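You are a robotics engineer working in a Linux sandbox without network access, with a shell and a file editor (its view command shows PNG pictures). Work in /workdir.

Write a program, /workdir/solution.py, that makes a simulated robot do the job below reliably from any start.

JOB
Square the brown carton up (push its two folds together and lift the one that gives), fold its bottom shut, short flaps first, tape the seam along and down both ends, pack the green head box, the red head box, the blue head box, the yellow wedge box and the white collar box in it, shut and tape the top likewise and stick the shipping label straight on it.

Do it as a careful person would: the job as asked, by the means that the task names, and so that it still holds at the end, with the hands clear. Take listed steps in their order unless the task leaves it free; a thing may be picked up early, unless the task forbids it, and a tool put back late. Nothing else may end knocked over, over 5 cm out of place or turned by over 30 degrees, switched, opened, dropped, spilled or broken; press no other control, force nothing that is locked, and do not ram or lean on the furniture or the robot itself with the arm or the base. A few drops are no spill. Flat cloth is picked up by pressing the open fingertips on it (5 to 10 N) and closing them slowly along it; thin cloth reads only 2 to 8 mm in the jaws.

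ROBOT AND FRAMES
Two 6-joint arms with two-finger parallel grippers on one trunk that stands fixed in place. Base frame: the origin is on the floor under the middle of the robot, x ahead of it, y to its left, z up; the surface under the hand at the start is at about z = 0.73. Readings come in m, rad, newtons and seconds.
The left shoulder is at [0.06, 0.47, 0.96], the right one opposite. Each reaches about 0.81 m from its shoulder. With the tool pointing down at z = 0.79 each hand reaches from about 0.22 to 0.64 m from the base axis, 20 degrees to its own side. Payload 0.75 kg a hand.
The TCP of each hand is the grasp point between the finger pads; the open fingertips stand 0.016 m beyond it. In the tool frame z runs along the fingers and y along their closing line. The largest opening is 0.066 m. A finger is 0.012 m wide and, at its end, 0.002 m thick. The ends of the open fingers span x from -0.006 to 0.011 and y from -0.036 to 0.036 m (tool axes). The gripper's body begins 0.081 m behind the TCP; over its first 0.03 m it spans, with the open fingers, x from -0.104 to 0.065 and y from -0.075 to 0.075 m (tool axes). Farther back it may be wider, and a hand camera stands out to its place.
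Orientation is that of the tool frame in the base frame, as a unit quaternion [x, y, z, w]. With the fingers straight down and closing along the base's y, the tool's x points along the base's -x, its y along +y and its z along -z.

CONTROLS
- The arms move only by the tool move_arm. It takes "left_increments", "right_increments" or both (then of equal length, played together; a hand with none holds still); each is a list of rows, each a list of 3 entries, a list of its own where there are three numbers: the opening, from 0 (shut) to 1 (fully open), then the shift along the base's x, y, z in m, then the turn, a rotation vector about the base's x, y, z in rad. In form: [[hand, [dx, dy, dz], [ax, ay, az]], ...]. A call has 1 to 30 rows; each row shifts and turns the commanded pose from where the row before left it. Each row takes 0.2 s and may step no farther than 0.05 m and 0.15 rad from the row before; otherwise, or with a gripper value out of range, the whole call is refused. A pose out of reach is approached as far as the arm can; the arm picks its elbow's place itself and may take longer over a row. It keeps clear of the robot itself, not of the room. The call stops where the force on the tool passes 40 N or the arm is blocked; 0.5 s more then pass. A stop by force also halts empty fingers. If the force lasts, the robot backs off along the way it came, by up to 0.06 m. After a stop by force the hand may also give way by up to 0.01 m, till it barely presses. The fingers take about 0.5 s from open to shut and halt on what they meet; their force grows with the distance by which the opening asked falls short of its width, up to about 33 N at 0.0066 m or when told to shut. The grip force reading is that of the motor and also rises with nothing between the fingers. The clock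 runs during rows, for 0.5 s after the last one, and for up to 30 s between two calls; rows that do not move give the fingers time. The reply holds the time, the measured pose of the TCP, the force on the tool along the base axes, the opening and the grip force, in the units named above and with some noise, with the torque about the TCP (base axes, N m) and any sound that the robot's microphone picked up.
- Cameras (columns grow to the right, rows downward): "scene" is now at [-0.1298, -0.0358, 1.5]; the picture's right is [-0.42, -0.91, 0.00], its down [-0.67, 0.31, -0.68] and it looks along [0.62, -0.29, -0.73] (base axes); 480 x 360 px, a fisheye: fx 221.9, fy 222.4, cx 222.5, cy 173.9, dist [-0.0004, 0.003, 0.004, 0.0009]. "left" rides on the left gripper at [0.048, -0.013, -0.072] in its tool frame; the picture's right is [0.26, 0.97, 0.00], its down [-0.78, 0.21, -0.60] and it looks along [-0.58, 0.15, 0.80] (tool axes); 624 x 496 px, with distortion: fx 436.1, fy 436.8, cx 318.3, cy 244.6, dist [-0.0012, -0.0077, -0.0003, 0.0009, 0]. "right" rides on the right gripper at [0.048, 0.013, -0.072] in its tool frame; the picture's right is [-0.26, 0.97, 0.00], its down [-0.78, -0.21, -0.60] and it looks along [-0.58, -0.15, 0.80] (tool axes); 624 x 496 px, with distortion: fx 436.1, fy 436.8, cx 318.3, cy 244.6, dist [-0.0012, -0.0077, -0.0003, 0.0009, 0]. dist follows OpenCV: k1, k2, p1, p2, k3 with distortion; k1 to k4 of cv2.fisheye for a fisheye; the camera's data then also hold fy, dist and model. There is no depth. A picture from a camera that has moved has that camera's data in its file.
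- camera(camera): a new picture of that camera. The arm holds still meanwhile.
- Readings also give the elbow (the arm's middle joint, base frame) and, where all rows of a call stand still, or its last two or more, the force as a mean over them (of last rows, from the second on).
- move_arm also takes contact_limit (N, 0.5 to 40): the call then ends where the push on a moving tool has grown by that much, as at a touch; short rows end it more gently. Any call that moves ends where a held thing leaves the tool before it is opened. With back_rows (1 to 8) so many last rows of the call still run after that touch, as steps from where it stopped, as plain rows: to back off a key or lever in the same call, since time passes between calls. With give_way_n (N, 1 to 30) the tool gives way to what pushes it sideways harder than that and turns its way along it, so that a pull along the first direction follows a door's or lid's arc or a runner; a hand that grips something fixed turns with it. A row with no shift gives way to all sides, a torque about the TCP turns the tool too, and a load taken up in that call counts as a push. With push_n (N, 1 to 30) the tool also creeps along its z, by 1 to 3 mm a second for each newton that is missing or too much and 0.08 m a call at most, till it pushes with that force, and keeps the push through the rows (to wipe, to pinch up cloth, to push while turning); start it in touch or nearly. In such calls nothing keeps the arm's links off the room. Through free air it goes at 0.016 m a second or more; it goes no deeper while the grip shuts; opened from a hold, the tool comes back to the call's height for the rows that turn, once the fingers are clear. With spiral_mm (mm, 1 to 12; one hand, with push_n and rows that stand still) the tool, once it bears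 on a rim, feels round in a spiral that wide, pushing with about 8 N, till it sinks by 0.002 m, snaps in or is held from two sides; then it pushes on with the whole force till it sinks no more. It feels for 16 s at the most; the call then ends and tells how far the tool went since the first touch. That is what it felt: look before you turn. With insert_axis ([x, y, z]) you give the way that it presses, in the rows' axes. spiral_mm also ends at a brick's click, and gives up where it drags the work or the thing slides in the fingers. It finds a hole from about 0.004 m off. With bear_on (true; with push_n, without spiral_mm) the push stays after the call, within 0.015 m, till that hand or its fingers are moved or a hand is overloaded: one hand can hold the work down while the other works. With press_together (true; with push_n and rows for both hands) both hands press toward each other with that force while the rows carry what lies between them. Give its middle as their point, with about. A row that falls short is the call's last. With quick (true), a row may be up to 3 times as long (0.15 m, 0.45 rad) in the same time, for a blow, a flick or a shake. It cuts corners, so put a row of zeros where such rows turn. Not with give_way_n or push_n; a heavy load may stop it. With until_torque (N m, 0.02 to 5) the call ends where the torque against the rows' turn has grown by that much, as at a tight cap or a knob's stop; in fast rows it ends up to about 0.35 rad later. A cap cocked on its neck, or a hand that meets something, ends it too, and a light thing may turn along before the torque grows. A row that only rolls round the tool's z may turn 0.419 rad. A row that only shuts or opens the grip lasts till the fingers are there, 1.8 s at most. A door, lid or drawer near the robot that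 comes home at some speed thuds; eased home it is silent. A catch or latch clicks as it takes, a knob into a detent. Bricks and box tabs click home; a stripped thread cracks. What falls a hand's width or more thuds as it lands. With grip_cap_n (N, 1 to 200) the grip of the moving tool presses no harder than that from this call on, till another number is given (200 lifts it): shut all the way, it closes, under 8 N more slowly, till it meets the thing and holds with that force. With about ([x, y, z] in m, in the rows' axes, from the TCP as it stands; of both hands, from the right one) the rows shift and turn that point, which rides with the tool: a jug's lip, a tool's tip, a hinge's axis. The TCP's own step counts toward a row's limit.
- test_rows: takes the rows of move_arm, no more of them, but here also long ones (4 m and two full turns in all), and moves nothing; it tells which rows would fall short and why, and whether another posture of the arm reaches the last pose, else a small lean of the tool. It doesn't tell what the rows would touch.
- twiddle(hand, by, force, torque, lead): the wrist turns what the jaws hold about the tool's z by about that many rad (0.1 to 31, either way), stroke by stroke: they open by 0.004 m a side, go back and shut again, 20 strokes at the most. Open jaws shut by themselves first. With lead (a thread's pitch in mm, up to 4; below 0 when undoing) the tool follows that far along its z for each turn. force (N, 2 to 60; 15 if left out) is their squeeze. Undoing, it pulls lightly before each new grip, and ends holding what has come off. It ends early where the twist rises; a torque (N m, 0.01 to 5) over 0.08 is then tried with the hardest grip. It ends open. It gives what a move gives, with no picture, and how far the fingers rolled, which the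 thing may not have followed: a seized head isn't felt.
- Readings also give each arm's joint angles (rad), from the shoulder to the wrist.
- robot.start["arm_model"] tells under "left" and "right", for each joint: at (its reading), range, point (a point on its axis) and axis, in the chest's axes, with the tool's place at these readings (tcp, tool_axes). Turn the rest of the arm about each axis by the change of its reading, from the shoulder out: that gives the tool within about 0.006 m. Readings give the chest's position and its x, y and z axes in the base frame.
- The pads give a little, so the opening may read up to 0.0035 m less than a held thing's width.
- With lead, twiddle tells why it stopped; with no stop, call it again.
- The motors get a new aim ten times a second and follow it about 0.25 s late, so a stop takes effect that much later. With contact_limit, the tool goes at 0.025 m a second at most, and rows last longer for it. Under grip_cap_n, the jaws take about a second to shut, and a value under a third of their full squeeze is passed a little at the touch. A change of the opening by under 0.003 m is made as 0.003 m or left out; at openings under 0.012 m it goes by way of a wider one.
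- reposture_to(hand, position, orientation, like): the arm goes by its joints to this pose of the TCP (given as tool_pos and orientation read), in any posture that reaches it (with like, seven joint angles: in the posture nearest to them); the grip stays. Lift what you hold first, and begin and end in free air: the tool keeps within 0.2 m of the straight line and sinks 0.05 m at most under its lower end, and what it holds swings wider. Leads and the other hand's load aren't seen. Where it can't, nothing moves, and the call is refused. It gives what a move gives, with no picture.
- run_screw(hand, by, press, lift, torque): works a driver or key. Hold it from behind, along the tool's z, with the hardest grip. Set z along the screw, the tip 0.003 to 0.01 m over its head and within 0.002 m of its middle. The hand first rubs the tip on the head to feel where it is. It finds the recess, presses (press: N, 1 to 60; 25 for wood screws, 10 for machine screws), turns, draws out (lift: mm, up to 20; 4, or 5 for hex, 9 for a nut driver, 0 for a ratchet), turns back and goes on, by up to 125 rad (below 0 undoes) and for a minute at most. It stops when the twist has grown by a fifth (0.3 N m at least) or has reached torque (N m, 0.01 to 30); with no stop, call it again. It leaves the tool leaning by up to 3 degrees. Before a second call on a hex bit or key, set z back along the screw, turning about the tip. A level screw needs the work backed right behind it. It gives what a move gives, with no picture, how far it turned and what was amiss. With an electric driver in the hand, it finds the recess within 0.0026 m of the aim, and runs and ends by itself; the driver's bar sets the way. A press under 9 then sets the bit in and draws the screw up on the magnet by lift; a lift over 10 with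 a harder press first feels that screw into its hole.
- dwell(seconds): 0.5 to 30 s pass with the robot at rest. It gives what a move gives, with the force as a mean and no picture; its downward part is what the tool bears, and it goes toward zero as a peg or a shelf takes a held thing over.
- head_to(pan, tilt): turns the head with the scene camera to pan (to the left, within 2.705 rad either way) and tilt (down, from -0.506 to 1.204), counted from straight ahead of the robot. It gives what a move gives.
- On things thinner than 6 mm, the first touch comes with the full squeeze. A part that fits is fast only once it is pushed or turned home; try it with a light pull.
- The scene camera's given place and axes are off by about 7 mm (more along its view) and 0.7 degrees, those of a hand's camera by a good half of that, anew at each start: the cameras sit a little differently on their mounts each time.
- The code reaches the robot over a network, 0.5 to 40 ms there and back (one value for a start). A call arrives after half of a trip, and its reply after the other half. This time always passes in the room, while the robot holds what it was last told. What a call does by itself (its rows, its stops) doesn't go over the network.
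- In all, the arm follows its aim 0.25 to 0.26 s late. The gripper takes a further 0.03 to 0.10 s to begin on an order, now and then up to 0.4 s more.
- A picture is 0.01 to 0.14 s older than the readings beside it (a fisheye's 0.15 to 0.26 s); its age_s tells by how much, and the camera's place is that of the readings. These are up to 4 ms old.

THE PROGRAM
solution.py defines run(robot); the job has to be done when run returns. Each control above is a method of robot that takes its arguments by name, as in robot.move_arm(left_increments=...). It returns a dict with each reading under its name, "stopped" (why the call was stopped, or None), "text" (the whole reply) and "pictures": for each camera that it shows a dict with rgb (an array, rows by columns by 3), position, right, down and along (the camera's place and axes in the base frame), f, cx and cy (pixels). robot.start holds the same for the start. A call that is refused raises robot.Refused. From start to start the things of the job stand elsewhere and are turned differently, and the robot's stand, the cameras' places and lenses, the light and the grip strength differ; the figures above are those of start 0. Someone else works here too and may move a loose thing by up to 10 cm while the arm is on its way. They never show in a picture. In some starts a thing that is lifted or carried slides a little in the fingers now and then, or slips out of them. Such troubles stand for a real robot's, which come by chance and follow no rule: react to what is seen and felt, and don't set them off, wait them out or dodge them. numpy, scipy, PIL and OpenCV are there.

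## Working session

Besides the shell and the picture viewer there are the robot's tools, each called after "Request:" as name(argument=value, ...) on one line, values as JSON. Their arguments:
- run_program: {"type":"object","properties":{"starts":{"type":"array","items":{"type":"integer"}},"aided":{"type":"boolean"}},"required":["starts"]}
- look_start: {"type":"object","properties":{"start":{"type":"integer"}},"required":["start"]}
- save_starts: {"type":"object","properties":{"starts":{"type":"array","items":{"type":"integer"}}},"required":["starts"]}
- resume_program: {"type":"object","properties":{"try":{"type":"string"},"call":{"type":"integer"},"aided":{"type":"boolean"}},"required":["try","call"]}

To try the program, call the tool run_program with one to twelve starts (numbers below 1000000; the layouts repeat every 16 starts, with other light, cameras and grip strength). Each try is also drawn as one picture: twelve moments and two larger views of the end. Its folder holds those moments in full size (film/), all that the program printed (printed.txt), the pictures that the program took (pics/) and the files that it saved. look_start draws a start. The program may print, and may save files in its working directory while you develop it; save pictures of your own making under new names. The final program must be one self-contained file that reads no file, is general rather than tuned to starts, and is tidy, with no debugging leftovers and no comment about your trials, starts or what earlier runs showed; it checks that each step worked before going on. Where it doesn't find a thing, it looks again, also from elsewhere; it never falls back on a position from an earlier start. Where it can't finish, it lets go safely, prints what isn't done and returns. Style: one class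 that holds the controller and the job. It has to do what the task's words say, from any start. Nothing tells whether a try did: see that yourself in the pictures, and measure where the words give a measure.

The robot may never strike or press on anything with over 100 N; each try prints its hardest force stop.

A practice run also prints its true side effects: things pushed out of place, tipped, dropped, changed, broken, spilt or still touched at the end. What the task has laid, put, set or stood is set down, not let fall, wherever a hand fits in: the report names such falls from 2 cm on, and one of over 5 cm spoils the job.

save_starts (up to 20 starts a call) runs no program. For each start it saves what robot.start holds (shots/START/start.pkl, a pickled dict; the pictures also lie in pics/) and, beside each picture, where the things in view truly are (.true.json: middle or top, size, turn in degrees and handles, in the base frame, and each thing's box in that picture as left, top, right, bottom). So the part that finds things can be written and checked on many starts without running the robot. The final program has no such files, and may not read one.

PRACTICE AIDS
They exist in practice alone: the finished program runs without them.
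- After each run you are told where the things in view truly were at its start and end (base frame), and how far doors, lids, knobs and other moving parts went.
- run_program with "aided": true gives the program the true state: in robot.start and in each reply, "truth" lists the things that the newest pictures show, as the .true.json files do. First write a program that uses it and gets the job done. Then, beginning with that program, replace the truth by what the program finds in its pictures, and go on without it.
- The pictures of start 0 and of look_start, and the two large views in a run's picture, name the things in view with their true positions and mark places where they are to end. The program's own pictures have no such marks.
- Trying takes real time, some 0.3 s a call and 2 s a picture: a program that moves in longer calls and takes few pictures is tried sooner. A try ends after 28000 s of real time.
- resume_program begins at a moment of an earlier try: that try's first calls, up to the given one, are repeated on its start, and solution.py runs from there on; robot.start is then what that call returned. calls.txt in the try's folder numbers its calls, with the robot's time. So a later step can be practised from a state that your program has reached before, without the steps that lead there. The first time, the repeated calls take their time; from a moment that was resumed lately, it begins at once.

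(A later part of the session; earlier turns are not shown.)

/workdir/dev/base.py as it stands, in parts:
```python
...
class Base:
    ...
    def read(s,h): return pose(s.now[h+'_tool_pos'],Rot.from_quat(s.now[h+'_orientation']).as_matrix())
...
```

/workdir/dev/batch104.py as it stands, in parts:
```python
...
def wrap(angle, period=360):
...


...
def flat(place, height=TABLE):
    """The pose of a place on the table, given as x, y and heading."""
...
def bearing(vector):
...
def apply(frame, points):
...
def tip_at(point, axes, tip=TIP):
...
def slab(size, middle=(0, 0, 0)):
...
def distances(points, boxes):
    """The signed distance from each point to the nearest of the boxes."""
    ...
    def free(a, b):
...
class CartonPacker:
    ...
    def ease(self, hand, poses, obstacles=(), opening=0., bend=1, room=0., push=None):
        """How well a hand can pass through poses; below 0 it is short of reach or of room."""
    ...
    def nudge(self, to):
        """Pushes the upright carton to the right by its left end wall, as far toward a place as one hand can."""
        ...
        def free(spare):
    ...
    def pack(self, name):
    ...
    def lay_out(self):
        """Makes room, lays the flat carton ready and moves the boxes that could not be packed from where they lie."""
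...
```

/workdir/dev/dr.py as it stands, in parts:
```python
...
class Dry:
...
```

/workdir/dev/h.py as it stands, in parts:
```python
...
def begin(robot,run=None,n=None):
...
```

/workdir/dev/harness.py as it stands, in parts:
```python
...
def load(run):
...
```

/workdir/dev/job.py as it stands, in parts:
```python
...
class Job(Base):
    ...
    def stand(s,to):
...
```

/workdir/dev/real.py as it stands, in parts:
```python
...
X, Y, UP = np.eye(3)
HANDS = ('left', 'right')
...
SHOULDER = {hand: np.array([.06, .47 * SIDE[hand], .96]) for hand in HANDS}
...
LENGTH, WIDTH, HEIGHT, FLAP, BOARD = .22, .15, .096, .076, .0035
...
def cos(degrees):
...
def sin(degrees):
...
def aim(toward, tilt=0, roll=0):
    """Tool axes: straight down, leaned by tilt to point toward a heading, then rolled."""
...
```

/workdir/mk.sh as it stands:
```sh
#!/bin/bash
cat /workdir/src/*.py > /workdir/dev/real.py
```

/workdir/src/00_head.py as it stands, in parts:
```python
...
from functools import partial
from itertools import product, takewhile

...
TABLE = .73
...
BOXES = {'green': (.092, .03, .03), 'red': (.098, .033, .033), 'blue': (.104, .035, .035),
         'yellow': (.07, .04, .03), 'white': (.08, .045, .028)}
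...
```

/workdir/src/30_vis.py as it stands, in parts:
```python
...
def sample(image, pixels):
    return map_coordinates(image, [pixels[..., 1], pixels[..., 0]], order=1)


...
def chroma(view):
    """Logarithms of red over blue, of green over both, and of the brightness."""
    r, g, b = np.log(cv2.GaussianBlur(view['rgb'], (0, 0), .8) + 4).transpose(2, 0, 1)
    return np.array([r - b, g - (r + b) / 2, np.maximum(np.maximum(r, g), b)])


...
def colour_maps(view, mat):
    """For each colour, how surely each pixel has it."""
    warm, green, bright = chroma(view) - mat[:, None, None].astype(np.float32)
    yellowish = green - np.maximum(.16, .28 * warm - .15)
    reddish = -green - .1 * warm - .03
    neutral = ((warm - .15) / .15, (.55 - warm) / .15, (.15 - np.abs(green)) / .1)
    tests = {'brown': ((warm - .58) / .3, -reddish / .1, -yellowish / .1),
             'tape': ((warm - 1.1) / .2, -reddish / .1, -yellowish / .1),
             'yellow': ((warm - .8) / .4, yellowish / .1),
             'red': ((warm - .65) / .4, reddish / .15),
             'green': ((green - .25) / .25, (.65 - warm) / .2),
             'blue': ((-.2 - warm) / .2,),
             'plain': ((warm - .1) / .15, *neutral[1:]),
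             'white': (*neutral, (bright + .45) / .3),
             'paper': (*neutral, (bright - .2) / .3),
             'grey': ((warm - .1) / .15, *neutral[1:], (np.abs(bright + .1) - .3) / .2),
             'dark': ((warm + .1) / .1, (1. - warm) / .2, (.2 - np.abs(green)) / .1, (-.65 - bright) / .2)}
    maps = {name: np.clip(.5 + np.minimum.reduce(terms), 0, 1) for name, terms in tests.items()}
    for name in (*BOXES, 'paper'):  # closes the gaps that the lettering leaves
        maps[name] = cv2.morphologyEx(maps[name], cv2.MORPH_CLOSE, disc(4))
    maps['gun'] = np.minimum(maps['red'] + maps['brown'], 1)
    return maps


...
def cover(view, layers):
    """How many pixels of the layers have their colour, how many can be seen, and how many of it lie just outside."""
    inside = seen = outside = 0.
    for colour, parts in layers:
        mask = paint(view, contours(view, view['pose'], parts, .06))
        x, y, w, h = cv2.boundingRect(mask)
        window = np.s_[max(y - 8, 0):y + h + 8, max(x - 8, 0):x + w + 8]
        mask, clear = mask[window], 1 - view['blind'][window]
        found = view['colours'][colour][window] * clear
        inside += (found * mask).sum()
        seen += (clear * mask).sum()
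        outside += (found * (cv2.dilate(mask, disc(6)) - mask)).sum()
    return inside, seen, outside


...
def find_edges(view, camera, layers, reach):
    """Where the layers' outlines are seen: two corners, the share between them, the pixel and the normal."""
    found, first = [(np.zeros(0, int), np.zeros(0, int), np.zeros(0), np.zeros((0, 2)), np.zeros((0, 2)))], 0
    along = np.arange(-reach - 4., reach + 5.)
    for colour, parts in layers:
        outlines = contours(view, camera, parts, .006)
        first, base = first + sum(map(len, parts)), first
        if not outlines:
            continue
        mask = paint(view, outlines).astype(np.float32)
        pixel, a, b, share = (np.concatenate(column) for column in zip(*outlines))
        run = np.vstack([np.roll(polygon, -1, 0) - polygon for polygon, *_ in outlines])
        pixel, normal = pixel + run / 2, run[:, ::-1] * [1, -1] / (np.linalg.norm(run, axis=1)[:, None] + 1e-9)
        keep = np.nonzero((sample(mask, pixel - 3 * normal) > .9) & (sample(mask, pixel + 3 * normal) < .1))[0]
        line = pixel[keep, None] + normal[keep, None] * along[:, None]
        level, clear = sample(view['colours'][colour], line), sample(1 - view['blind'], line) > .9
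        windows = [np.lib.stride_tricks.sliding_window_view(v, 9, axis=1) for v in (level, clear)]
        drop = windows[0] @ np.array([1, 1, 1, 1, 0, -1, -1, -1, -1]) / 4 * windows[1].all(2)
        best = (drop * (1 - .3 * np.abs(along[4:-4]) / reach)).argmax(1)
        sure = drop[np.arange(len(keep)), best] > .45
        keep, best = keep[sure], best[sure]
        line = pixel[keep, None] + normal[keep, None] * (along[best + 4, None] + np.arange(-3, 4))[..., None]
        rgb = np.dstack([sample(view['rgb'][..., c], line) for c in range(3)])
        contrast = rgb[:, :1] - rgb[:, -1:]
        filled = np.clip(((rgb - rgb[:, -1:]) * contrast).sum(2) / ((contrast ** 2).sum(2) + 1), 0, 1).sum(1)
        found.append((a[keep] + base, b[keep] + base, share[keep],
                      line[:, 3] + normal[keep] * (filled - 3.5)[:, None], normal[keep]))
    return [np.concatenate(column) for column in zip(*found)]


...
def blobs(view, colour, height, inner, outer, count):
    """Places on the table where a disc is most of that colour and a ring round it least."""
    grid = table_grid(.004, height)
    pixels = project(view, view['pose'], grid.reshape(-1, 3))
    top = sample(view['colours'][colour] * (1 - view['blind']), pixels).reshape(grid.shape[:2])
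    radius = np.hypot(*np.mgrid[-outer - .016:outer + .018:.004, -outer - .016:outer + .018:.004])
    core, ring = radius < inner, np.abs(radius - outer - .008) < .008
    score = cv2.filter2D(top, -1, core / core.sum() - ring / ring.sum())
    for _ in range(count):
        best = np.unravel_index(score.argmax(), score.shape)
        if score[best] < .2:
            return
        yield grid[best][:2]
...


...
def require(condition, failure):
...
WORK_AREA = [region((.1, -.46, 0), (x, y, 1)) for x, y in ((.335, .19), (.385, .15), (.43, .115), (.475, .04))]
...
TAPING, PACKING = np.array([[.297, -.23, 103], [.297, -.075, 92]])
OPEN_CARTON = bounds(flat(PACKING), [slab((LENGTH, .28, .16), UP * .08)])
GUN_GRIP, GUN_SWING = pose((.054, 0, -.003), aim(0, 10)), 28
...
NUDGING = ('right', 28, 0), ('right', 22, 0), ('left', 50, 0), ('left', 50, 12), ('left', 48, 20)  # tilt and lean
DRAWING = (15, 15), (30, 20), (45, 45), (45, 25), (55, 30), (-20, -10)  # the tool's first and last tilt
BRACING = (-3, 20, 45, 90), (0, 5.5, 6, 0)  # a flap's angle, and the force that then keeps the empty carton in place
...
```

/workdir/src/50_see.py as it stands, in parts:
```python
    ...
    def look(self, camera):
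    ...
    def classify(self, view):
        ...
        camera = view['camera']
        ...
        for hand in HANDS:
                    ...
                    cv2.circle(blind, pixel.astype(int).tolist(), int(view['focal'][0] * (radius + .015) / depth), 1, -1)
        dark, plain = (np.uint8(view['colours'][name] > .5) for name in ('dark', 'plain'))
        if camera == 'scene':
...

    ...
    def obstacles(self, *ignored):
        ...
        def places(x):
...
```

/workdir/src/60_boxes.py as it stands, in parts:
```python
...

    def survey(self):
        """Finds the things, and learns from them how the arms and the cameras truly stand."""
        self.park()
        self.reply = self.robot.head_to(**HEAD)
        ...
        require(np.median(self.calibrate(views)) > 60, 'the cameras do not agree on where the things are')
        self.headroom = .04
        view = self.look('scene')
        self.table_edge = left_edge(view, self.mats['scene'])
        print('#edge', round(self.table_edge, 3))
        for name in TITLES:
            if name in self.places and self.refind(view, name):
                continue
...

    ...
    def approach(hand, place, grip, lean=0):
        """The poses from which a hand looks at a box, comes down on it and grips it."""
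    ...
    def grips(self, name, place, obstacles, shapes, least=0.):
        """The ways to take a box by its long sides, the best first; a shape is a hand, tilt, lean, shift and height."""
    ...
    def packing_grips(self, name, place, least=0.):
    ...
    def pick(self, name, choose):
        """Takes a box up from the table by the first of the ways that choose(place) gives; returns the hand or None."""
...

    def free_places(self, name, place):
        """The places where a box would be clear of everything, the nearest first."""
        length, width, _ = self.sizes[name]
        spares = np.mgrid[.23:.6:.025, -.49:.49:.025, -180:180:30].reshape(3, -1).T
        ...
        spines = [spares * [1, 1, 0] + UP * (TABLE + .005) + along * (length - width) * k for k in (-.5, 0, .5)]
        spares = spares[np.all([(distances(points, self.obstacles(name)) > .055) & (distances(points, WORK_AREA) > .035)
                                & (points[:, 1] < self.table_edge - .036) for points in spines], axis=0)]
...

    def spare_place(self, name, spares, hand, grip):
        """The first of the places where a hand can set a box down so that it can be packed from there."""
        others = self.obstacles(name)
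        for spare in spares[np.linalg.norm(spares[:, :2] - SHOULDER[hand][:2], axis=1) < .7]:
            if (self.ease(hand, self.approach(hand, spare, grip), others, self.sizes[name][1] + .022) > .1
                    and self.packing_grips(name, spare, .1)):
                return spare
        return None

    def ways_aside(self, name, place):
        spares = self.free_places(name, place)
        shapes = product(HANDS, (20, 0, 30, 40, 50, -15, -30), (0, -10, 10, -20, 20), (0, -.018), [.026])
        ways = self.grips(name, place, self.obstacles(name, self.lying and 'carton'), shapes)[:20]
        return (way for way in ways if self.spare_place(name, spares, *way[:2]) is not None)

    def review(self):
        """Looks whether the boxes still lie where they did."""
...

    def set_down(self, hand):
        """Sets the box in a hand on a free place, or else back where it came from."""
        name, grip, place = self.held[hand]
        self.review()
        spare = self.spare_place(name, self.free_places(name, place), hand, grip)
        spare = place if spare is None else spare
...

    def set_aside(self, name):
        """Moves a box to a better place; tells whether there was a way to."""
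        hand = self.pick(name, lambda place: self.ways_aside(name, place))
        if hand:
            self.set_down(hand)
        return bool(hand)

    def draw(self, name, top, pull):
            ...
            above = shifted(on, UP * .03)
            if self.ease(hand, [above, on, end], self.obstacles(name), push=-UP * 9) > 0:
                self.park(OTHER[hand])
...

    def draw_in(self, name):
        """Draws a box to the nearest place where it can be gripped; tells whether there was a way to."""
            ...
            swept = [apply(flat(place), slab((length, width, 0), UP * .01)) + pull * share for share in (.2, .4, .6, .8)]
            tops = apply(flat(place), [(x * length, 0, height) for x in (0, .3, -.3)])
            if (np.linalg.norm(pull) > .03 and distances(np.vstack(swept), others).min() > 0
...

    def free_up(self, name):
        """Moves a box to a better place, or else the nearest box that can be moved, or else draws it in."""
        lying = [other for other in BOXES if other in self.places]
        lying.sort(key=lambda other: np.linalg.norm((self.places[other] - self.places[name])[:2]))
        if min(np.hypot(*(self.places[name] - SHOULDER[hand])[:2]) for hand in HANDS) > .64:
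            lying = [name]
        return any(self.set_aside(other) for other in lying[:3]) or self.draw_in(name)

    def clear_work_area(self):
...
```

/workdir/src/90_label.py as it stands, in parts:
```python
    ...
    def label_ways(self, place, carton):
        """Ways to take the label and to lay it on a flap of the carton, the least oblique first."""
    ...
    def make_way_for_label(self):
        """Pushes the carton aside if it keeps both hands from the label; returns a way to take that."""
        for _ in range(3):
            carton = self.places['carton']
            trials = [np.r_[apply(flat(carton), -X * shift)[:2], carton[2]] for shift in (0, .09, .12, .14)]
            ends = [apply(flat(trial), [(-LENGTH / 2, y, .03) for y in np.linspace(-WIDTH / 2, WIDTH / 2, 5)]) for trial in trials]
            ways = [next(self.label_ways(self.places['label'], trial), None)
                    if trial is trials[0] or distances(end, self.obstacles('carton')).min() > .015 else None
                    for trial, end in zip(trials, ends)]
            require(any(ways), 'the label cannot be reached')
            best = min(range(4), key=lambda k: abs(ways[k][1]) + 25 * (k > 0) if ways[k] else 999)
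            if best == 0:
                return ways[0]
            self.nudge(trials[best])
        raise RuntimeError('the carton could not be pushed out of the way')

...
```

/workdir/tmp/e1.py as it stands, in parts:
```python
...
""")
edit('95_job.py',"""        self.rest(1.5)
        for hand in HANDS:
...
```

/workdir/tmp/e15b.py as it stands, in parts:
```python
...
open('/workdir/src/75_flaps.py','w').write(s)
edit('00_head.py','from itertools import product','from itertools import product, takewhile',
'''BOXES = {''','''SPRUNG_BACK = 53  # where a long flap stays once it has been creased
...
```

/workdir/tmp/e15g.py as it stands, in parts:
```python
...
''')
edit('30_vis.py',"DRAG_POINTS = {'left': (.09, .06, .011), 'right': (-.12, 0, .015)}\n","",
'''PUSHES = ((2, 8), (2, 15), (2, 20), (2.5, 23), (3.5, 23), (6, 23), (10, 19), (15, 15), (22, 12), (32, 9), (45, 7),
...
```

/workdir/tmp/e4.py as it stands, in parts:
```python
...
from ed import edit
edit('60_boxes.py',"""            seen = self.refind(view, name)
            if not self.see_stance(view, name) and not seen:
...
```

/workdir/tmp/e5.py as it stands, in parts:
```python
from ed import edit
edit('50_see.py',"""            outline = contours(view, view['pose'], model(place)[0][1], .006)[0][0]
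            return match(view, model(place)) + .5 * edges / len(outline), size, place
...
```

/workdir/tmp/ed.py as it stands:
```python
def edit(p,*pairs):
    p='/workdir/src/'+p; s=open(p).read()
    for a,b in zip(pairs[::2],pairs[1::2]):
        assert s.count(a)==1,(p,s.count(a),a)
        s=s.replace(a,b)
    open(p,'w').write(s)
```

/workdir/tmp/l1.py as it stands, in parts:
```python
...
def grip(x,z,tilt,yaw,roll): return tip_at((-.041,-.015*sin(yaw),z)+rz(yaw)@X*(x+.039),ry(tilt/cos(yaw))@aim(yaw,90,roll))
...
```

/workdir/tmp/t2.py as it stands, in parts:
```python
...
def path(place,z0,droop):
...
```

View /workdir/tmp/a.png

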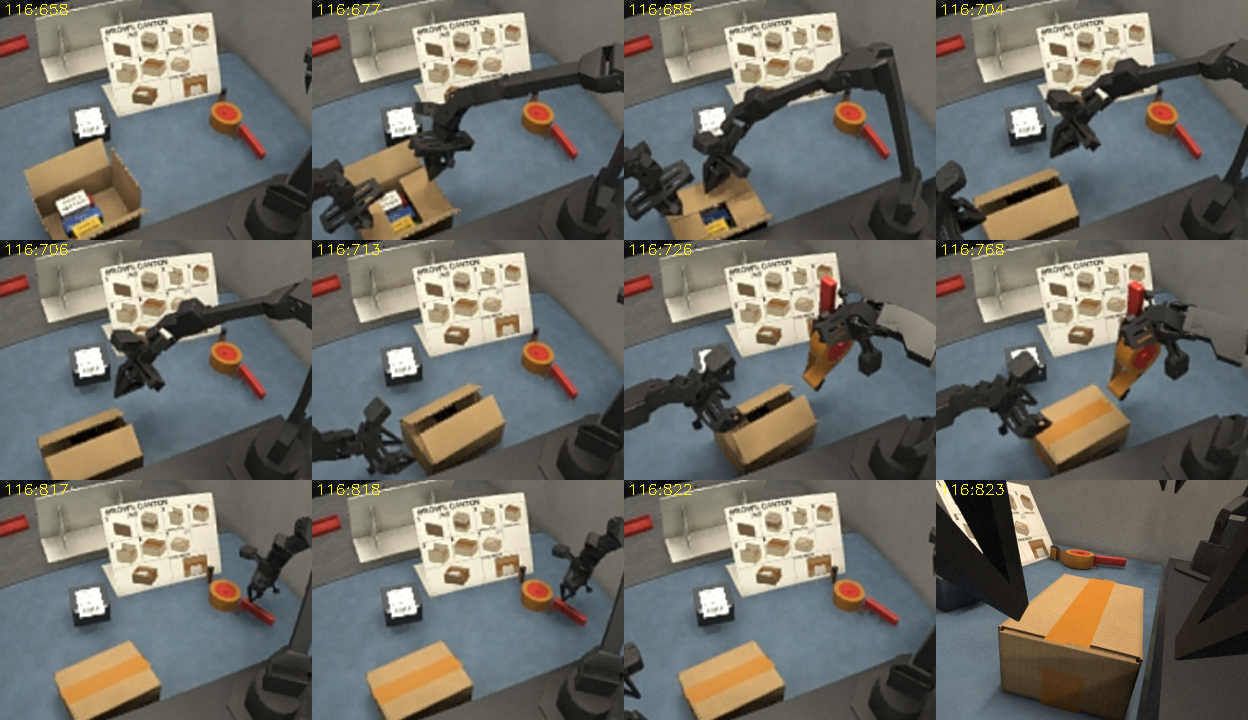

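```bash
cd /workdir/tmp && python3 - <<'E'
from ed import edit
edit('30_vis.py',
"""    return map_coordinates(image, [pixels[..., 1], pixels[..., 0]], order=1)""",
"""    return map_coordinates(image, [pixels[..., 1], pixels[..., 0]], output=np.float32, order=1)""",
"""    r, g, b = np.log(cv2.GaussianBlur(view['rgb'], (0, 0), .8) + 4).transpose(2, 0, 1)""",
"""    r, g, b = np.log(cv2.GaussianBlur(view['rgb'], (0, 0), .8) + 4).transpose(2, 0, 1)""",
'''    """For each colour, how surely each pixel has it."""''','''    """For each colour, how surely each pixel has it, from 0 to 255."""''',
"""    maps = {name: np.clip(.5 + np.minimum.reduce(terms), 0, 1) for name, terms in tests.items()}
""","""    maps = {name: np.uint8(255.5 * np.clip(.5 + np.minimum.reduce(terms), 0, 1)) for name, terms in tests.items()}
""",
"""    maps['gun'] = np.minimum(maps['red'] + maps['brown'], 1)""","""    maps['gun'] = cv2.add(maps['red'], maps['brown'])""",
"""        found = view['colours'][colour][window] * clear
""","""        found = view['colours'][colour][window] * clear / 255
""",
"""sample(view['colours'][colour], line), sample""","""sample(view['colours'][colour], line) / 255, sample""",
"""    top = sample(view['colours'][colour] * (1 - view['blind']), pixels).reshape(grid.shape[:2])""",
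"""    top = sample(view['colours'][colour] * (1 - view['blind']), pixels).reshape(grid.shape[:2]) / 255""")
edit('50_see.py',"np.uint8(view['colours'][name] > .5)","np.uint8(view['colours'][name] > 127)")
edit('60_boxes.py',
'''    def survey(self):
        """Finds the things, and learns from them how the arms and the cameras truly stand."""
''','''    def get_bearings(self):
        """Learns from the carton and the boxes how the arms and the cameras truly stand."""
''',
"""        self.headroom = .04
        view = self.look('scene')
""","""        self.headroom = .04

    def survey(self):
        self.get_bearings()
        view = self.look('scene')
""")
edit('90_label.py',
"""        for _ in range(3):
            carton = self.places['carton']
            trials = [np.r_[apply(flat(carton), -X * shift)[:2], carton[2]] for shift in (0, .09, .12, .14)]
            ends = [apply(flat(trial), [(-LENGTH / 2, y, .03) for y in np.linspace(-WIDTH / 2, WIDTH / 2, 5)]) for trial in trials]
            ways = [next(self.label_ways(self.places['label'], trial), None)
                    if trial is trials[0] or distances(end, self.obstacles('carton')).min() > .015 else None
                    for trial, end in zip(trials, ends)]
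            require(any(ways), 'the label cannot be reached')
            best = min(range(4), key=lambda k: abs(ways[k][1]) + 25 * (k > 0) if ways[k] else 999)
            if best == 0:
                return ways[0]
            self.nudge(trials[best])
""","""        def free(trial):
            end = apply(flat(trial), [(-LENGTH / 2, y, .03) for y in np.linspace(-WIDTH / 2, WIDTH / 2, 5)])
            return trial[1] > -.38 and distances(end, self.obstacles('carton')).min() > .015

        for _ in range(5):
            carton = self.places['carton']
            aside = (np.r_[apply(flat(carton), -X * shift)[:2], carton[2]] for shift in np.arange(.04, .3, .025))
            trials = [carton, *takewhile(free, aside)]
            ways = [next(self.label_ways(self.places['label'], trial), None) for trial in trials]
            require(any(ways), 'the label cannot be reached')
            best = min(range(len(ways)), key=lambda k: abs(ways[k][1]) + 25 * (k > 0) if ways[k] else 999)
            if best == 0:
                return ways[0]
            self.nudge(trials[min(best + 1, len(trials) - 1)])
""")
E
cd /workdir && ./mk.sh && python3 tmp/rp.py 105_start114 104_start114 2>&1 | cut -c1-400| tail -7
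cat > tmp/d2.py <<'E'
import sys; sys.dont_write_bytecode=True; sys.path.insert(0,'/workdir/dev')
import h; from h import *
import dr
os.makedirs('/tmp/dry',exist_ok=True); os.chdir('/tmp/dry'); h.DRY=True
def scene(places,edge=.41,stage='pack'):
    D=dr.Dry(); R,J,mark,rep=begin(D,'102_start0',37); D.state['heard']='';  real.REP=lambda t:0; J.seek=lambda n:0
    J.table_edge=edge; gun=J.places['gun']; J.places={k:np.array(v,float) for k,v in places.items()}; J.places.setdefault('gun',gun)
    if stage!='flat':
        J.lying=False; J.corner=90.; J.lower=np.full(4,90.); J.upper=np.array([-33.,0,-33,0]) if stage=='pack' else np.full(4,90.); J.places.setdefault('carton',PACKING.copy())
    return D,J
E
cat > tmp/d3.py <<'E'
from d2 import *
D,J=scene({'white':(.55,.196,10),'yellow':(.688,.045,179),'label':(.585,-.045,0),'carton':(.301,-.082,97)})
name='yellow'; place,(length,width,height),others=J.places[name],J.sizes[name],J.obstacles(name)
spares=J.free_places(name,place); s=spares[np.abs(wrap(spares[:, 2] - place[2], 180)) <= 15]; print(len(s),s[:12:2])
shapes=list(product(HANDS, (20, 0, 40), (0, -20, 20), [0], [.026]))
for spare in s[:80:2]:
    pull = (spare - place) * [1, 1, 0]
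    swept = [apply(flat(place), slab((length, width, 0), UP * .01)) + pull * share for share in (.2, .4, .6, .8)]
    print(spare,round(distances(np.vstack(swept), others).min(),3),len(J.grips(name, spare, others, shapes, .1)))
top=apply(flat(place),(.3*length,0,height)); print(top)
for turn,tilt,hand in product((0,-25,25,45,-45),(45,55,65),HANDS):
    on=tip_at(top,aim(bearing(top-SHOULDER[hand])+turn,tilt)); print(turn,tilt,hand,round(J.ease(hand,[on],push=-UP*9),2),round(J.ease(hand,[on],others,push=-UP*9),2))
E
cd tmp; python3 d3.py
```

```text
#edge 0.375
survey 7.6808857917785645 {'carton': array([ 0.362, -0.191, 75.009]), 'green': array([  0.275,  -0.011, 172.883]), 'red': array([ 0.247,  0.105, 72.786]), 'blue': array([ 0.422,  0.244, 42.776]), 'yellow': array([ 0.348,  0.138, 25.083]), 'white': array([  0.393,   0.046, 133.47 ]), 'gun': array([ 0.352, -0.65 , 23.702]), 'label': array([  0.581,  -0.044, -27.331])} 0.3750000000000001
yellow left 0.14379405975341797
red left 0.19188499450683594
white left 0.13066744804382324
green left 0.19997143745422363
peak MB 261 base 99
212 [[   0.58     0.085 -180.   ]
 [   0.555    0.085 -180.   ]
 [   0.53     0.085 -180.   ]
 [   0.58     0.085    0.   ]
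 [   0.505    0.085 -180.   ]
 [   0.555    0.085    0.   ]]
[   0.58     0.085 -180.   ] 0.019 1
[   0.555    0.085 -180.   ] 0.019 1
[   0.53     0.085 -180.   ] 0.019 1
[0.58  0.085 0.   ] 0.019 1
[   0.505    0.085 -180.   ] 0.019 2
[0.555 0.085 0.   ] 0.019 1
[0.53  0.085 0.   ] 0.019 1
[0.505 0.085 0.   ] 0.019 2
[0.505 0.11  0.   ] 0.024 1
[   0.58     0.285 -180.   ] -0.004 3
[   0.555    0.285 -180.   ] -0.01 5
[   0.58    0.31 -180.  ] -0.005 7
[   0.555   -0.215 -180.   ] -0.01 0
[   0.555    0.31  -180.   ] -0.007 7
[   0.53    -0.215 -180.   ] -0.01 1
[ 0.555 -0.165  0.   ] -0.01 0
[   0.58     0.335 -180.   ] -0.002 7
[   0.405    0.185 -180.   ] 0.016 7
[   0.48     0.285 -180.   ] -0.005 9
[   0.43     0.235 -180.   ] -0.003 10
[ 0.53  -0.165  0.   ] -0.01 0
[   0.53   -0.24 -180.  ] -0.01 3
[ 0.555 -0.19   0.   ] -0.01 0
[   0.58    0.36 -180.  ] 0.001 7
[   0.455    0.285 -180.   ] -0.005 9
[   0.48    0.31 -180.  ] -0.01 7
[   0.405    0.235 -180.   ] -0.005 8
[ 0.53 -0.19  0.  ] -0.01 1
[0.58 0.31 0.  ] -0.005 7
[   0.53    -0.265 -180.   ] -0.01 3
[ 0.555 -0.215  0.   ] -0.01 0
[   0.53    0.36 -180.  ] -0.006 7
[0.43  0.185 0.   ] -0.004 8
[0.555 0.31  0.   ] -0.007 7
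[   0.555   -0.29  -180.   ] -0.01 1
[   0.38     0.235 -180.   ] -0.007 9
[   0.505    0.36  -180.   ] -0.01 6
[0.53 0.31 0.  ] -0.01 7
[   0.43    0.31 -180.  ] -0.007 9
[   0.405    0.285 -180.   ] -0.01 8
[0.667 0.045 0.76 ]
0 45 left -0.06 -0.06
0 45 right -1.0 -1.0
0 55 left -0.1 -0.1
0 55 right -1.0 -1.0
0 65 left -0.15 -0.15
0 65 right -1.0 -1.0
-25 45 left -1.0 -1.0
-25 45 right -1.0 -1.0
-25 55 left -0.1 -0.1
-25 55 right -1.0 -1.0
-25 65 left -0.09 -0.09
-25 65 right -1.0 -1.0
25 45 left -1.0 -1.0
25 45 right -1.0 -1.0
25 55 left -0.1 -0.1
25 55 right -1.0 -1.0
25 65 left -0.09 -0.09
25 65 right -1.0 -1.0
45 45 left -1.0 -1.0
45 45 right -1.0 -1.0
45 55 left -1.0 -1.0
45 55 right -1.0 -1.0
45 65 left -1.0 -1.0
45 65 right -1.0 -1.0
-45 45 left -1.0 -1.0
-45 45 right -1.0 -1.0
-45 55 left -1.0 -1.0
-45 55 right -1.0 -1.0
-45 65 left -1.0 -1.0
-45 65 right -1.0 -1.0
```

```bash
cd /workdir/tmp && python3 - <<'E'
from ed import edit
edit('60_boxes.py',
'''    def free_places(self, name, place):
        """The places where a box would be clear of everything, the nearest first."""
''','''    def free_places(self, name, place, off_work=.035):
        """The places where a box would be clear of everything and that far off the work area, the nearest first."""
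''',
"""(distances(points, WORK_AREA) > .035)""","""(distances(points, WORK_AREA) > off_work)""",
'''    def spare_place(self, name, spares, hand, grip):
        """The first of the places where a hand can set a box down so that it can be packed from there."""
        others = self.obstacles(name)
        for spare in spares[np.linalg.norm(spares[:, :2] - SHOULDER[hand][:2], axis=1) < .7]:
            if (self.ease(hand, self.approach(hand, spare, grip), others, self.sizes[name][1] + .022) > .1
                    and self.packing_grips(name, spare, .1)):
                return spare
        return None

    def ways_aside(self, name, place):
        spares = self.free_places(name, place)
        shapes = product(HANDS, (20, 0, 30, 40, 50, -15, -30), (0, -10, 10, -20, 20), (0, -.018), [.026])
        ways = self.grips(name, place, self.obstacles(name, self.lying and 'carton'), shapes)[:20]
        return (way for way in ways if self.spare_place(name, spares, *way[:2]) is not None)
''','''    def landings(self, name, spares, hand, grip):
        """Those of the places on which a hand can set a box down."""
        others = self.obstacles(name)
        return (spare for spare in spares[np.linalg.norm(spares[:, :2] - SHOULDER[hand][:2], axis=1) < .7]
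                if self.ease(hand, self.approach(hand, spare, grip), others, self.sizes[name][1] + .022) > .1)

    def spare_place(self, name, place, hand, grip):
        """The nearest place where a hand can leave a box so that it can be packed from there, or None."""
        spares = self.landings(name, self.free_places(name, place), hand, grip)
        return next((spare for spare in spares if self.packing_grips(name, spare, .1)), None)

    def stopover(self, name, _, hand, grip):
        """A place between the arms where a hand can leave a box so that it can be taken on to a spare place, or None."""
        spares = islice(self.landings(name, self.free_places(name, STOPOVER, -1.)[:600:7], hand, grip), 5)
        return next((spare for spare in spares if any(self.ways_aside(name, spare, self.spare_place))), None)

    def ways_aside(self, name, place, where, count=20):
        """The ways to take a box for which where() finds a place."""
        shapes = product(HANDS, (20, 0, 30, 40, 50, -15, -30), (0, -10, 10, -20, 20), (0, -.018), [.026])
        ways = self.grips(name, place, self.obstacles(name, self.lying and 'carton'), shapes)[:count]
        return (way for way in ways if where(name, place, *way[:2]) is not None)
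''',
'''    def set_down(self, hand):
        """Sets the box in a hand on a free place, or else back where it came from."""
''','''    def set_down(self, hand, where):
        """Sets the box in a hand on the place that where() finds, or else back where it came from."""
''',
"spare = self.spare_place(name, self.free_places(name, place), hand, grip)","spare = where(name, place, hand, grip)",
'''    def set_aside(self, name):
        """Moves a box to a better place; tells whether there was a way to."""
        hand = self.pick(name, lambda place: self.ways_aside(name, place))
        if hand:
            self.set_down(hand)
        return bool(hand)
''','''    def shift_box(self, name, where, count=20):
        hand = self.pick(name, lambda place: self.ways_aside(name, place, where, count))
        if hand:
            self.set_down(hand, where)
        return bool(hand)

    def set_aside(self, name):
        """Moves a box to a better place, in two stages if need be; tells whether there was a way to."""
        return (self.shift_box(name, self.spare_place)
                or self.shift_box(name, self.stopover, 3) and self.shift_box(name, self.spare_place))
''',
'''        """Moves a box to a better place, or else the nearest box that can be moved, or else draws it in."""
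        lying = [other for other in BOXES if other in self.places]
        lying.sort(key=lambda other: np.linalg.norm((self.places[other] - self.places[name])[:2]))
        if min(np.hypot(*(self.places[name] - SHOULDER[hand])[:2]) for hand in HANDS) > .64:
            lying = [name]
        return any(self.set_aside(other) for other in lying[:3]) or self.draw_in(name)
''','''        """Moves a box to a better place, or else a box that lies close to it, or else draws it in."""
        far = min(np.hypot(*(self.places[name] - SHOULDER[hand])[:2]) for hand in HANDS) > .64
        gaps = {other: np.hypot(*(self.places[other] - self.places[name])[:2]) for other in BOXES if other in self.places}
        close = [other for other in sorted(gaps, key=gaps.get) if gaps[other] <= (0 if far else .16)]
        return any(map(self.set_aside, close)) or self.draw_in(name)
''',
"""for x in (0, .3, -.3)])""","""for x in (0, .3, -.3, .4, -.4)])""",
"""self.obstacles(name), push=-UP * 9) > 0:""","""self.obstacles(name), push=-UP * 9) > -.04:""")
edit('95_job.py',"self.set_down(hand)","self.set_down(hand, self.spare_place)")
edit('00_head.py',"import product, takewhile","import islice, product, takewhile")
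edit('30_vis.py',"(45, 25), (55, 30), (-20, -10)","(45, 25), (50, 30), (55, 30), (-20, -10)",
"OPEN_CARTON =","STOPOVER = np.array([.4, 0, 90])\nOPEN_CARTON =")
E
cd /workdir; ./mk.sh; grep -H '^#edge' runs/*/printed.txt | sed 's/.*start\([0-9]*\).*edge/\1/' | awk '{a[$1%16]=a[$1%16]" "$2} END{for(k in a) print k,a[k]}' | sort -n | cut -c1-100; ls shots | tr '\n' ' '; ls shots/0 shots/0/pics; python3 -c "
import json;print(str(json.load(open('/workdir/shots/0/pics/000_scene.true.json')))[:900])"
```

```text
0  0.415 0.41 0.41
1  0.415 0.415 0.415
2  0.37 0.375 0.375 0.375
3  0.36
4  0.31 0.315
5  0.365 0.365 0.365
6  0.31 0.31
8  0.37
10  0.415
12  0.415
13  0.465
14  0.32
15  0.41
0 1 10 11 12 13 14 15 2 3 4 5 6 7 8 9 shots/0:
pics
start.pkl

shots/0/pics:
000_left.json
000_left.png
000_left.true.json
000_right.json
000_right.png
000_right.true.json
000_scene.json
000_scene.png
000_scene.true.json
{'time_s': 0.0, 'things': [{'name': 'brown carton', 'centre': [0.355, -0.14, 0.732], 'size': [0.22, 0.096, 0.004], 'yaw': -90.0, 'tilt': 0, 'foot_top_z': [0.73, 0.733]}, {'name': 'green head box', 'centre': [0.464, 0.138, 0.745], 'size': [0.092, 0.03, 0.03], 'yaw': -101.0, 'tilt': 0, 'foot_top_z': [0.73, 0.76], 'box': [116, 211, 139, 227]}, {'name': 'brown carton inside', 'top': [0.313, -0.14, 0.808], 'size': [0.208, 0.138], 'yaw': -90.0}, {'name': 'red head box', 'centre': [0.269, 0.167, 0.746], 'size': [0.098, 0.033, 0.033], 'yaw': -108.0, 'tilt': 0, 'foot_top_z': [0.73, 0.763], 'box': [115, 253, 145, 269]}, {'name': 'blue head box', 'centre': [0.437, 0.229, 0.747], 'size': [0.104, 0.035, 0.035], 'yaw': -171.0, 'tilt': 0, 'foot_top_z': [0.73, 0.765], 'box': [101, 217, 118, 244]}, {'name': 'yellow wedge box', 'centre': [0.625, 0.069, 0.745], 'size': [0.07, 0.04, 0.03], 'yaw':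 177.0, 'ti
```

```bash
cd /workdir/tmp && cat > mc.py <<'E'
"""logic-only trial of clearing and packing: mc.py first last"""
from d2 import *
import json,io,contextlib
EDGE={0:.41,1:.415,2:.375,3:.36,4:.31,5:.365,6:.31,7:.36,8:.37,9:.41,10:.415,11:.36,12:.415,13:.465,14:.32,15:.41}
def truth(k):
    T={}
    for p in glob.glob(f'/workdir/shots/{k}/pics/*.true.json'):
        for t in json.load(open(p))['things']: T[t['name']]=t
    P={}
    for n,full in NAMES.items():
        t=T.get(full)
        if t: P[n]=np.r_[(t['handles'][0] if n=='gun' else t['centre'])[:2],t['yaw']+{'carton':180,'label':90}.get(n,0)]
    if 'carton' not in P: t=T['brown carton inside']; P['carton']=np.r_[(np.array(t['top'])+rz(t['yaw'])@[0,.042,0])[:2],t['yaw']+180]
    return P
def trial(seed):
    k=seed%16; rnd=np.random.default_rng(seed); P=truth(k); off=rnd.normal(size=3)*(.004,.006,0)
    P={n:p+off+rnd.normal(size=3)*(.002,.002,1) for n,p in P.items()}
    D,J=scene(P,EDGE[k]+rnd.normal()*.005,'flat'); J.lying=True; J.corner=2.; J.upper=np.zeros(4); J.lower=np.zeros(4)
    log=[]; victim=[list(BOXES)[rnd.integers(5)]]*(seed>=16)
    def go(hand,goal,**k):
        name=sys._getframe(1).f_locals.get('name')
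        if sys._getframe(1).f_code.co_name=='pick' and name in victim:
            victim.clear()
            for _ in range(50):
                q=J.places[name]+np.r_[rz(rnd.random()*360)[:2,0]*rnd.uniform(.04,.1),rnd.normal()*10]
                pts=apply(flat(q),slab((*BOXES[name][:2],0),UP*.004))
                if distances(pts,J.obstacles(name)).min()>.003 and pts[:,1].max()<J.table_edge: J.pending=(name,q); log.append(f'moved {name} {q}'); break
    def refind(v,n,**k):
        if getattr(J,'pending',None): J.places[n]=J.pending[1]; J.pending=None
        return True
    J.refind=refind; J.go=go; J.glide=J.move=J.settle=J.park=J.jaws=lambda *a,**k:None
    J.width=lambda hand:J.sizes[sys._getframe(1).f_locals['name']][1] if sys._getframe(1).f_code.co_name=='pick' else .066
    sd=J.set_down
    def set_down(hand,where): n=J.held[hand][0]; sd(hand,where); log.append(f"{n}{hand[0].upper()}{'~' if where==J.stopover else ''}")
    J.set_down=set_down; dw=J.draw
    def draw(*a): ok=dw(*a); log.extend(['draw']*ok); return ok
    J.draw=draw
    def loc(): J.places['carton']=SQUARING.copy()
    J.lay_out_carton=loc; J.see_packed=lambda *a:True
    t0=time.time()
    try:
        J.lay_out(); J.lying=False; J.corner=90.; J.lower=np.full(4,90.); J.upper=np.array([-33.,0,-33,0]); J.places['carton']=PACKING+rnd.normal(size=3)*(.004,.005,3); J.places['gun']=GUN_REST.copy(); log.append('|')
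        for n in BOXES: J.pack(n)
        res='ok'
    except RuntimeError as e: res='FAIL '+str(e)+' '+str({n:J.places[n].round(3).tolist() for n in BOXES if n in J.places})
    print(seed,k,res,round(time.time()-t0),' '.join(log),flush=True)
if __name__=='__main__':
    for s in (eval(sys.argv[1])): trial(s)
E
(timeout 500 python3 mc.py 'range(0,96,2)' > mc0.txt 2>&1 &) ; timeout 500 python3 mc.py 'range(1,96,2)' > mc1.txt 2>&1; sleep 20; cat mc0.txt mc1.txt | wc -l; sort -n mc0.txt mc1.txt | grep 'FAIL\|~\|draw\|Error' | cut -c1-330; sort -n mc0.txt mc1.txt | head -16 | cut -c1-100
```

```text
54
6 6 FAIL the work area could not be cleared {'green': [0.58, 0.185, 90.0], 'red': [0.273, -0.064, 22.29], 'blue': [0.33, 0.235, -180.0], 'yellow': [0.53, 0.085, -30.0], 'white': [0.482, 0.185, -128.201]} 56 blueL yellowL greenL
59 11 FAIL the red box cannot be reached {'red': [0.475, 0.223, -137.029], 'blue': [0.491, 0.196, -108.45], 'yellow': [0.58, 0.16, 120.0], 'white': [0.58, 0.285, 0.0]} 2 greenL yellowL whiteL | moved red [   0.475    0.223 -137.029] whiteL whiteL whiteL
67 3 ok 1 redL blueL greenL moved yellow [ 0.52   0.009 64.981] | draw
73 9 FAIL the work area could not be cleared {'green': [0.405, 0.185, -180.0], 'red': [0.213, 0.23, -106.69], 'blue': [0.398, 0.281, 18.411], 'yellow': [0.28, 0.335, -150.0], 'white': [0.549, 0.106, -82.76]} 2 greenL moved red [   0.213    0.23  -106.69 ] yellowL yellowL yellowL yellowL
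83 3 ok 1 redL blueL moved yellow [ 0.508  0.004 69.824] whiteL greenL | draw
0 0 ok 0 redL yellowL |
1 1 ok 1 redL yellowL greenL |
2 2 ok 1 yellowL redL whiteL greenL |
3 3 ok 1 redL blueL greenL yellowL whiteL |
4 4 ok 1 redL blueL yellowR |
5 5 ok 1 yellowL whiteL redL |
6 6 FAIL the work area could not be cleared {'green': [0.58, 0.185, 90.0], 'red': [0.273, -0.064, 22
7 7 ok 1 yellowL whiteL redL blueL |
8 8 ok 1 redL blueL greenL |
9 9 ok 1 redL yellowL whiteL |
10 10 ok 1 greenL redL blueL whiteL |
11 11 ok 1 greenL yellowL whiteL |
12 12 ok 1 yellowL redL greenL |
13 13 ok 1 greenL redL yellowL |
15 15 ok 1 redL yellowL greenL whiteR |
17 1 ok 1 yellowL moved red [  0.278   0.155 155.028] redL greenL |
```

```bash
cd /workdir/tmp && pkill -f mc.py; python3 - <<'E'
from ed import edit
s=open('../src/60_boxes.py').read()
a=s.index("    def free_places("); b=s.index("    def review(")
s=s[:a]+'''    def free_places(self, name, place, off_work=.035):
        """The places where a box would be clear of everything and that far off the work area, the nearest first."""
        length, width, _ = self.sizes[name]
        spares = np.mgrid[.23:.6:.025, -.49:.49:.025, -180:180:30].reshape(3, -1).T
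        along = np.column_stack([np.cos(np.radians(spares[:, 2])), np.sin(np.radians(spares[:, 2])), 0 * spares[:, 2]])
        spines = [spares * [1, 1, 0] + UP * (TABLE + .005) + along * (length - width) * k for k in (-.5, 0, .5)]
        gaps = (self.obstacles(name), .035), (self.obstacles(name, 'carton'), .055), (WORK_AREA, off_work)
        spares = spares[np.all([(distances(points, things) > gap) & (points[:, 1] < self.table_edge - .036)
                                for points in spines for things, gap in gaps], axis=0)]
        return spares[np.argsort(np.hypot(*(spares - place)[:, :2].T) + np.abs(wrap(spares[:, 2] - place[2])) / 3000)]

    def spare_places(self, name, place):
        """The places out of the way from which a box can be packed."""
        return (spare for spare in self.free_places(name, place) if self.packing_grips(name, spare, .1))

    def stopovers(self, name, _):
        """Some places between the arms from which a box can be taken on to a spare place."""
        spares = list(self.spare_places(name, STOPOVER))
        return (stop for stop in self.free_places(name, STOPOVER, -1.)[:240:11] if any(self.ways_to(name, stop, spares)))

    def landing(self, name, spares, hand, grip):
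        """The first of the places on which a hand can set a box down, or None."""
        others, opening = self.obstacles(name), self.sizes[name][1] + .022
        return next((spare for spare in spares if np.hypot(*(spare - SHOULDER[hand])[:2]) < .7
                     and self.ease(hand, self.approach(hand, spare, grip), others, opening) > .1), None)

    def any_grips(self, name, place, *ignored):
        shapes = product(HANDS, (20, 0, 30, 40, 50, -15, -30), (0, -10, 10, -20, 20), (0, -.018), [.026])
        return self.grips(name, place, self.obstacles(name, self.lying and 'carton', *ignored), shapes)

    def ways_to(self, name, place, spares):
        """The ways to take a box by which it can be brought to one of the places."""
        ways = {(hand, grip.tobytes()): (hand, grip, lean) for hand, grip, lean in self.any_grips(name, place)[::-1]}
        ways = list(ways.values())[::-1][:10]
        return (way for way, copy in zip(ways, tee(spares, 10)) if self.landing(name, copy, *way[:2]) is not None)

'''+s[b:]
open('../src/60_boxes.py','w').write(s)
edit('60_boxes.py',
'''    def set_down(self, hand, where):
        """Sets the box in a hand on the place that where() finds, or else back where it came from."""
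''','''    def set_down(self, hand, where):
        """Sets the box in a hand on one of the places that where() gives, or else back where it came from."""
''',
"spare = where(name, place, hand, grip)","spare = self.landing(name, where(name, place), hand, grip)",
'''    def shift_box(self, name, where, count=20):
        hand = self.pick(name, lambda place: self.ways_aside(name, place, where, count))
''','''    def shift_box(self, name, where):
        hand = self.pick(name, lambda place: self.ways_to(name, place, where(name, place)))
''',
'''        return (self.shift_box(name, self.spare_place)
                or self.shift_box(name, self.stopover, 3) and self.shift_box(name, self.spare_place))
''','''        return (self.shift_box(name, self.spare_places)
                or self.shift_box(name, self.stopovers) and self.shift_box(name, self.spare_places))
''',
'''        """Moves a box to a better place, or else a box that lies close to it, or else draws it in."""
        far = min(np.hypot(*(self.places[name] - SHOULDER[hand])[:2]) for hand in HANDS) > .64
        gaps = {other: np.hypot(*(self.places[other] - self.places[name])[:2]) for other in BOXES if other in self.places}
        close = [other for other in sorted(gaps, key=gaps.get) if gaps[other] <= (0 if far else .16)]
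        return any(map(self.set_aside, close)) or self.draw_in(name)
''','''        """Moves a box to a better place, or else a box that keeps the fingers from it; tells whether either could be."""
        if self.set_aside(name):
            return True
        place = self.places[name]
        others = [] if self.any_grips(name, place) else [other for other in BOXES if other in self.places]
        blocking = [other for other in others if self.any_grips(name, place, other)]
        return any(map(self.set_aside, blocking)) or any(map(self.draw_in, [name, *blocking]))
''')
edit('95_job.py',"self.set_down(hand, self.spare_place)","self.set_down(hand, self.spare_places)")
edit('00_head.py',"import islice, product, takewhile","import product, takewhile, tee")
E
sed -i 's/J.stopover else/J.stopovers else/' mc.py; cd ..; ./mk.sh; cd tmp; timeout 250 python3 mc.py '[6,59,73,14,22,38,30]' | cut -c1-330
```

```text
6 6 ok 8 blueL yellowL greenL~ greenL redL~ redR |
59 11 ok 4 greenL yellowL whiteL | moved red [   0.475    0.223 -137.029] draw
73 9 ok 3 greenL moved red [   0.213    0.23  -106.69 ] draw yellowL redL |
14 14 ok 2 blueL redL greenL yellowR whiteR |
22 6 ok 12 blueL yellowL greenL~ greenR draw redL~ redR | moved white [   0.399    0.133 -137.503]
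38 6 ok 14 blueL yellowL greenL draw moved red [0.571 0.126 6.617] redL~ redR |
30 14 ok 2 blueL redL moved green [   0.247   -0.028 -139.151] greenL yellowR whiteR |
```

```bash
cd /workdir/tmp && python3 - <<'E'
from ed import edit
edit('60_boxes.py',
'''        ways = {(hand, grip.tobytes()): (hand, grip, lean) for hand, grip, lean in self.any_grips(name, place)[::-1]}
        ways = list(ways.values())[::-1][:10]
        return (way for way, copy in zip(ways, tee(spares, 10)) if self.landing(name, copy, *way[:2]) is not None)
''','''        ways = {}
        for hand, grip, lean in self.any_grips(name, place):
            ways.setdefault((hand, grip.tobytes()), (hand, grip, lean))
        return (way for way, copy in zip(ways.values(), tee(spares, 16)) if self.landing(name, copy, *way[:2]) is not None)
''')
E
cd ..; ./mk.sh; cd tmp; (timeout 400 python3 mc.py 'range(0,256,2)' > mc0.txt 2>&1 &) ; timeout 400 python3 mc.py 'range(1,256,2)' > mc1.txt 2>&1; while pgrep -f mc.py >/dev/null; do sleep 2; done; cat mc0.txt mc1.txt | wc -l; sort -n mc0.txt mc1.txt | grep 'FAIL\|~\|draw\|Error' | cut -c1-300
```

```text
256
46 14 ok 4 blueL redL greenL yellowR moved white [   0.58     0.004 -158.511] | draw whiteL
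59 11 ok 4 greenL yellowL whiteL | moved red [   0.475    0.223 -137.029] draw
62 14 ok 6 blueL redL greenL moved yellow [  0.576  -0.33  143.241] yellowR whiteR~ whiteL |
67 3 ok 4 redL blueL greenL moved yellow [ 0.52   0.009 64.981] | draw
73 9 ok 2 greenL moved red [   0.213    0.23  -106.69 ] draw yellowL redL |
83 3 ok 5 redL blueL moved yellow [ 0.508  0.004 69.824] greenL | draw
128 0 ok 5 redL moved yellow [  0.579   0.031 175.89 ] | draw yellowL
129 1 ok 2 redL yellowL moved green [   0.658    0.132 -135.092] | draw
190 14 ok 8 moved blue [  0.366   0.197 -85.149] blueL redL whiteR greenL yellowR~ yellowL |
201 9 ok 5 redL yellowL moved white [  0.639   0.058 -86.83 ] | draw whiteL
203 11 ok 5 greenL yellowL moved white [0.498 0.191 4.592] | draw
209 1 ok 2 redL yellowL moved green [   0.633    0.075 -150.561] | draw greenL
235 11 ok 4 greenL yellowL whiteL~ whiteR | moved blue [   0.464    0.279 -112.318]
240 0 ok 4 redL moved yellow [  0.669   0.05  178.108] | draw yellowL
```

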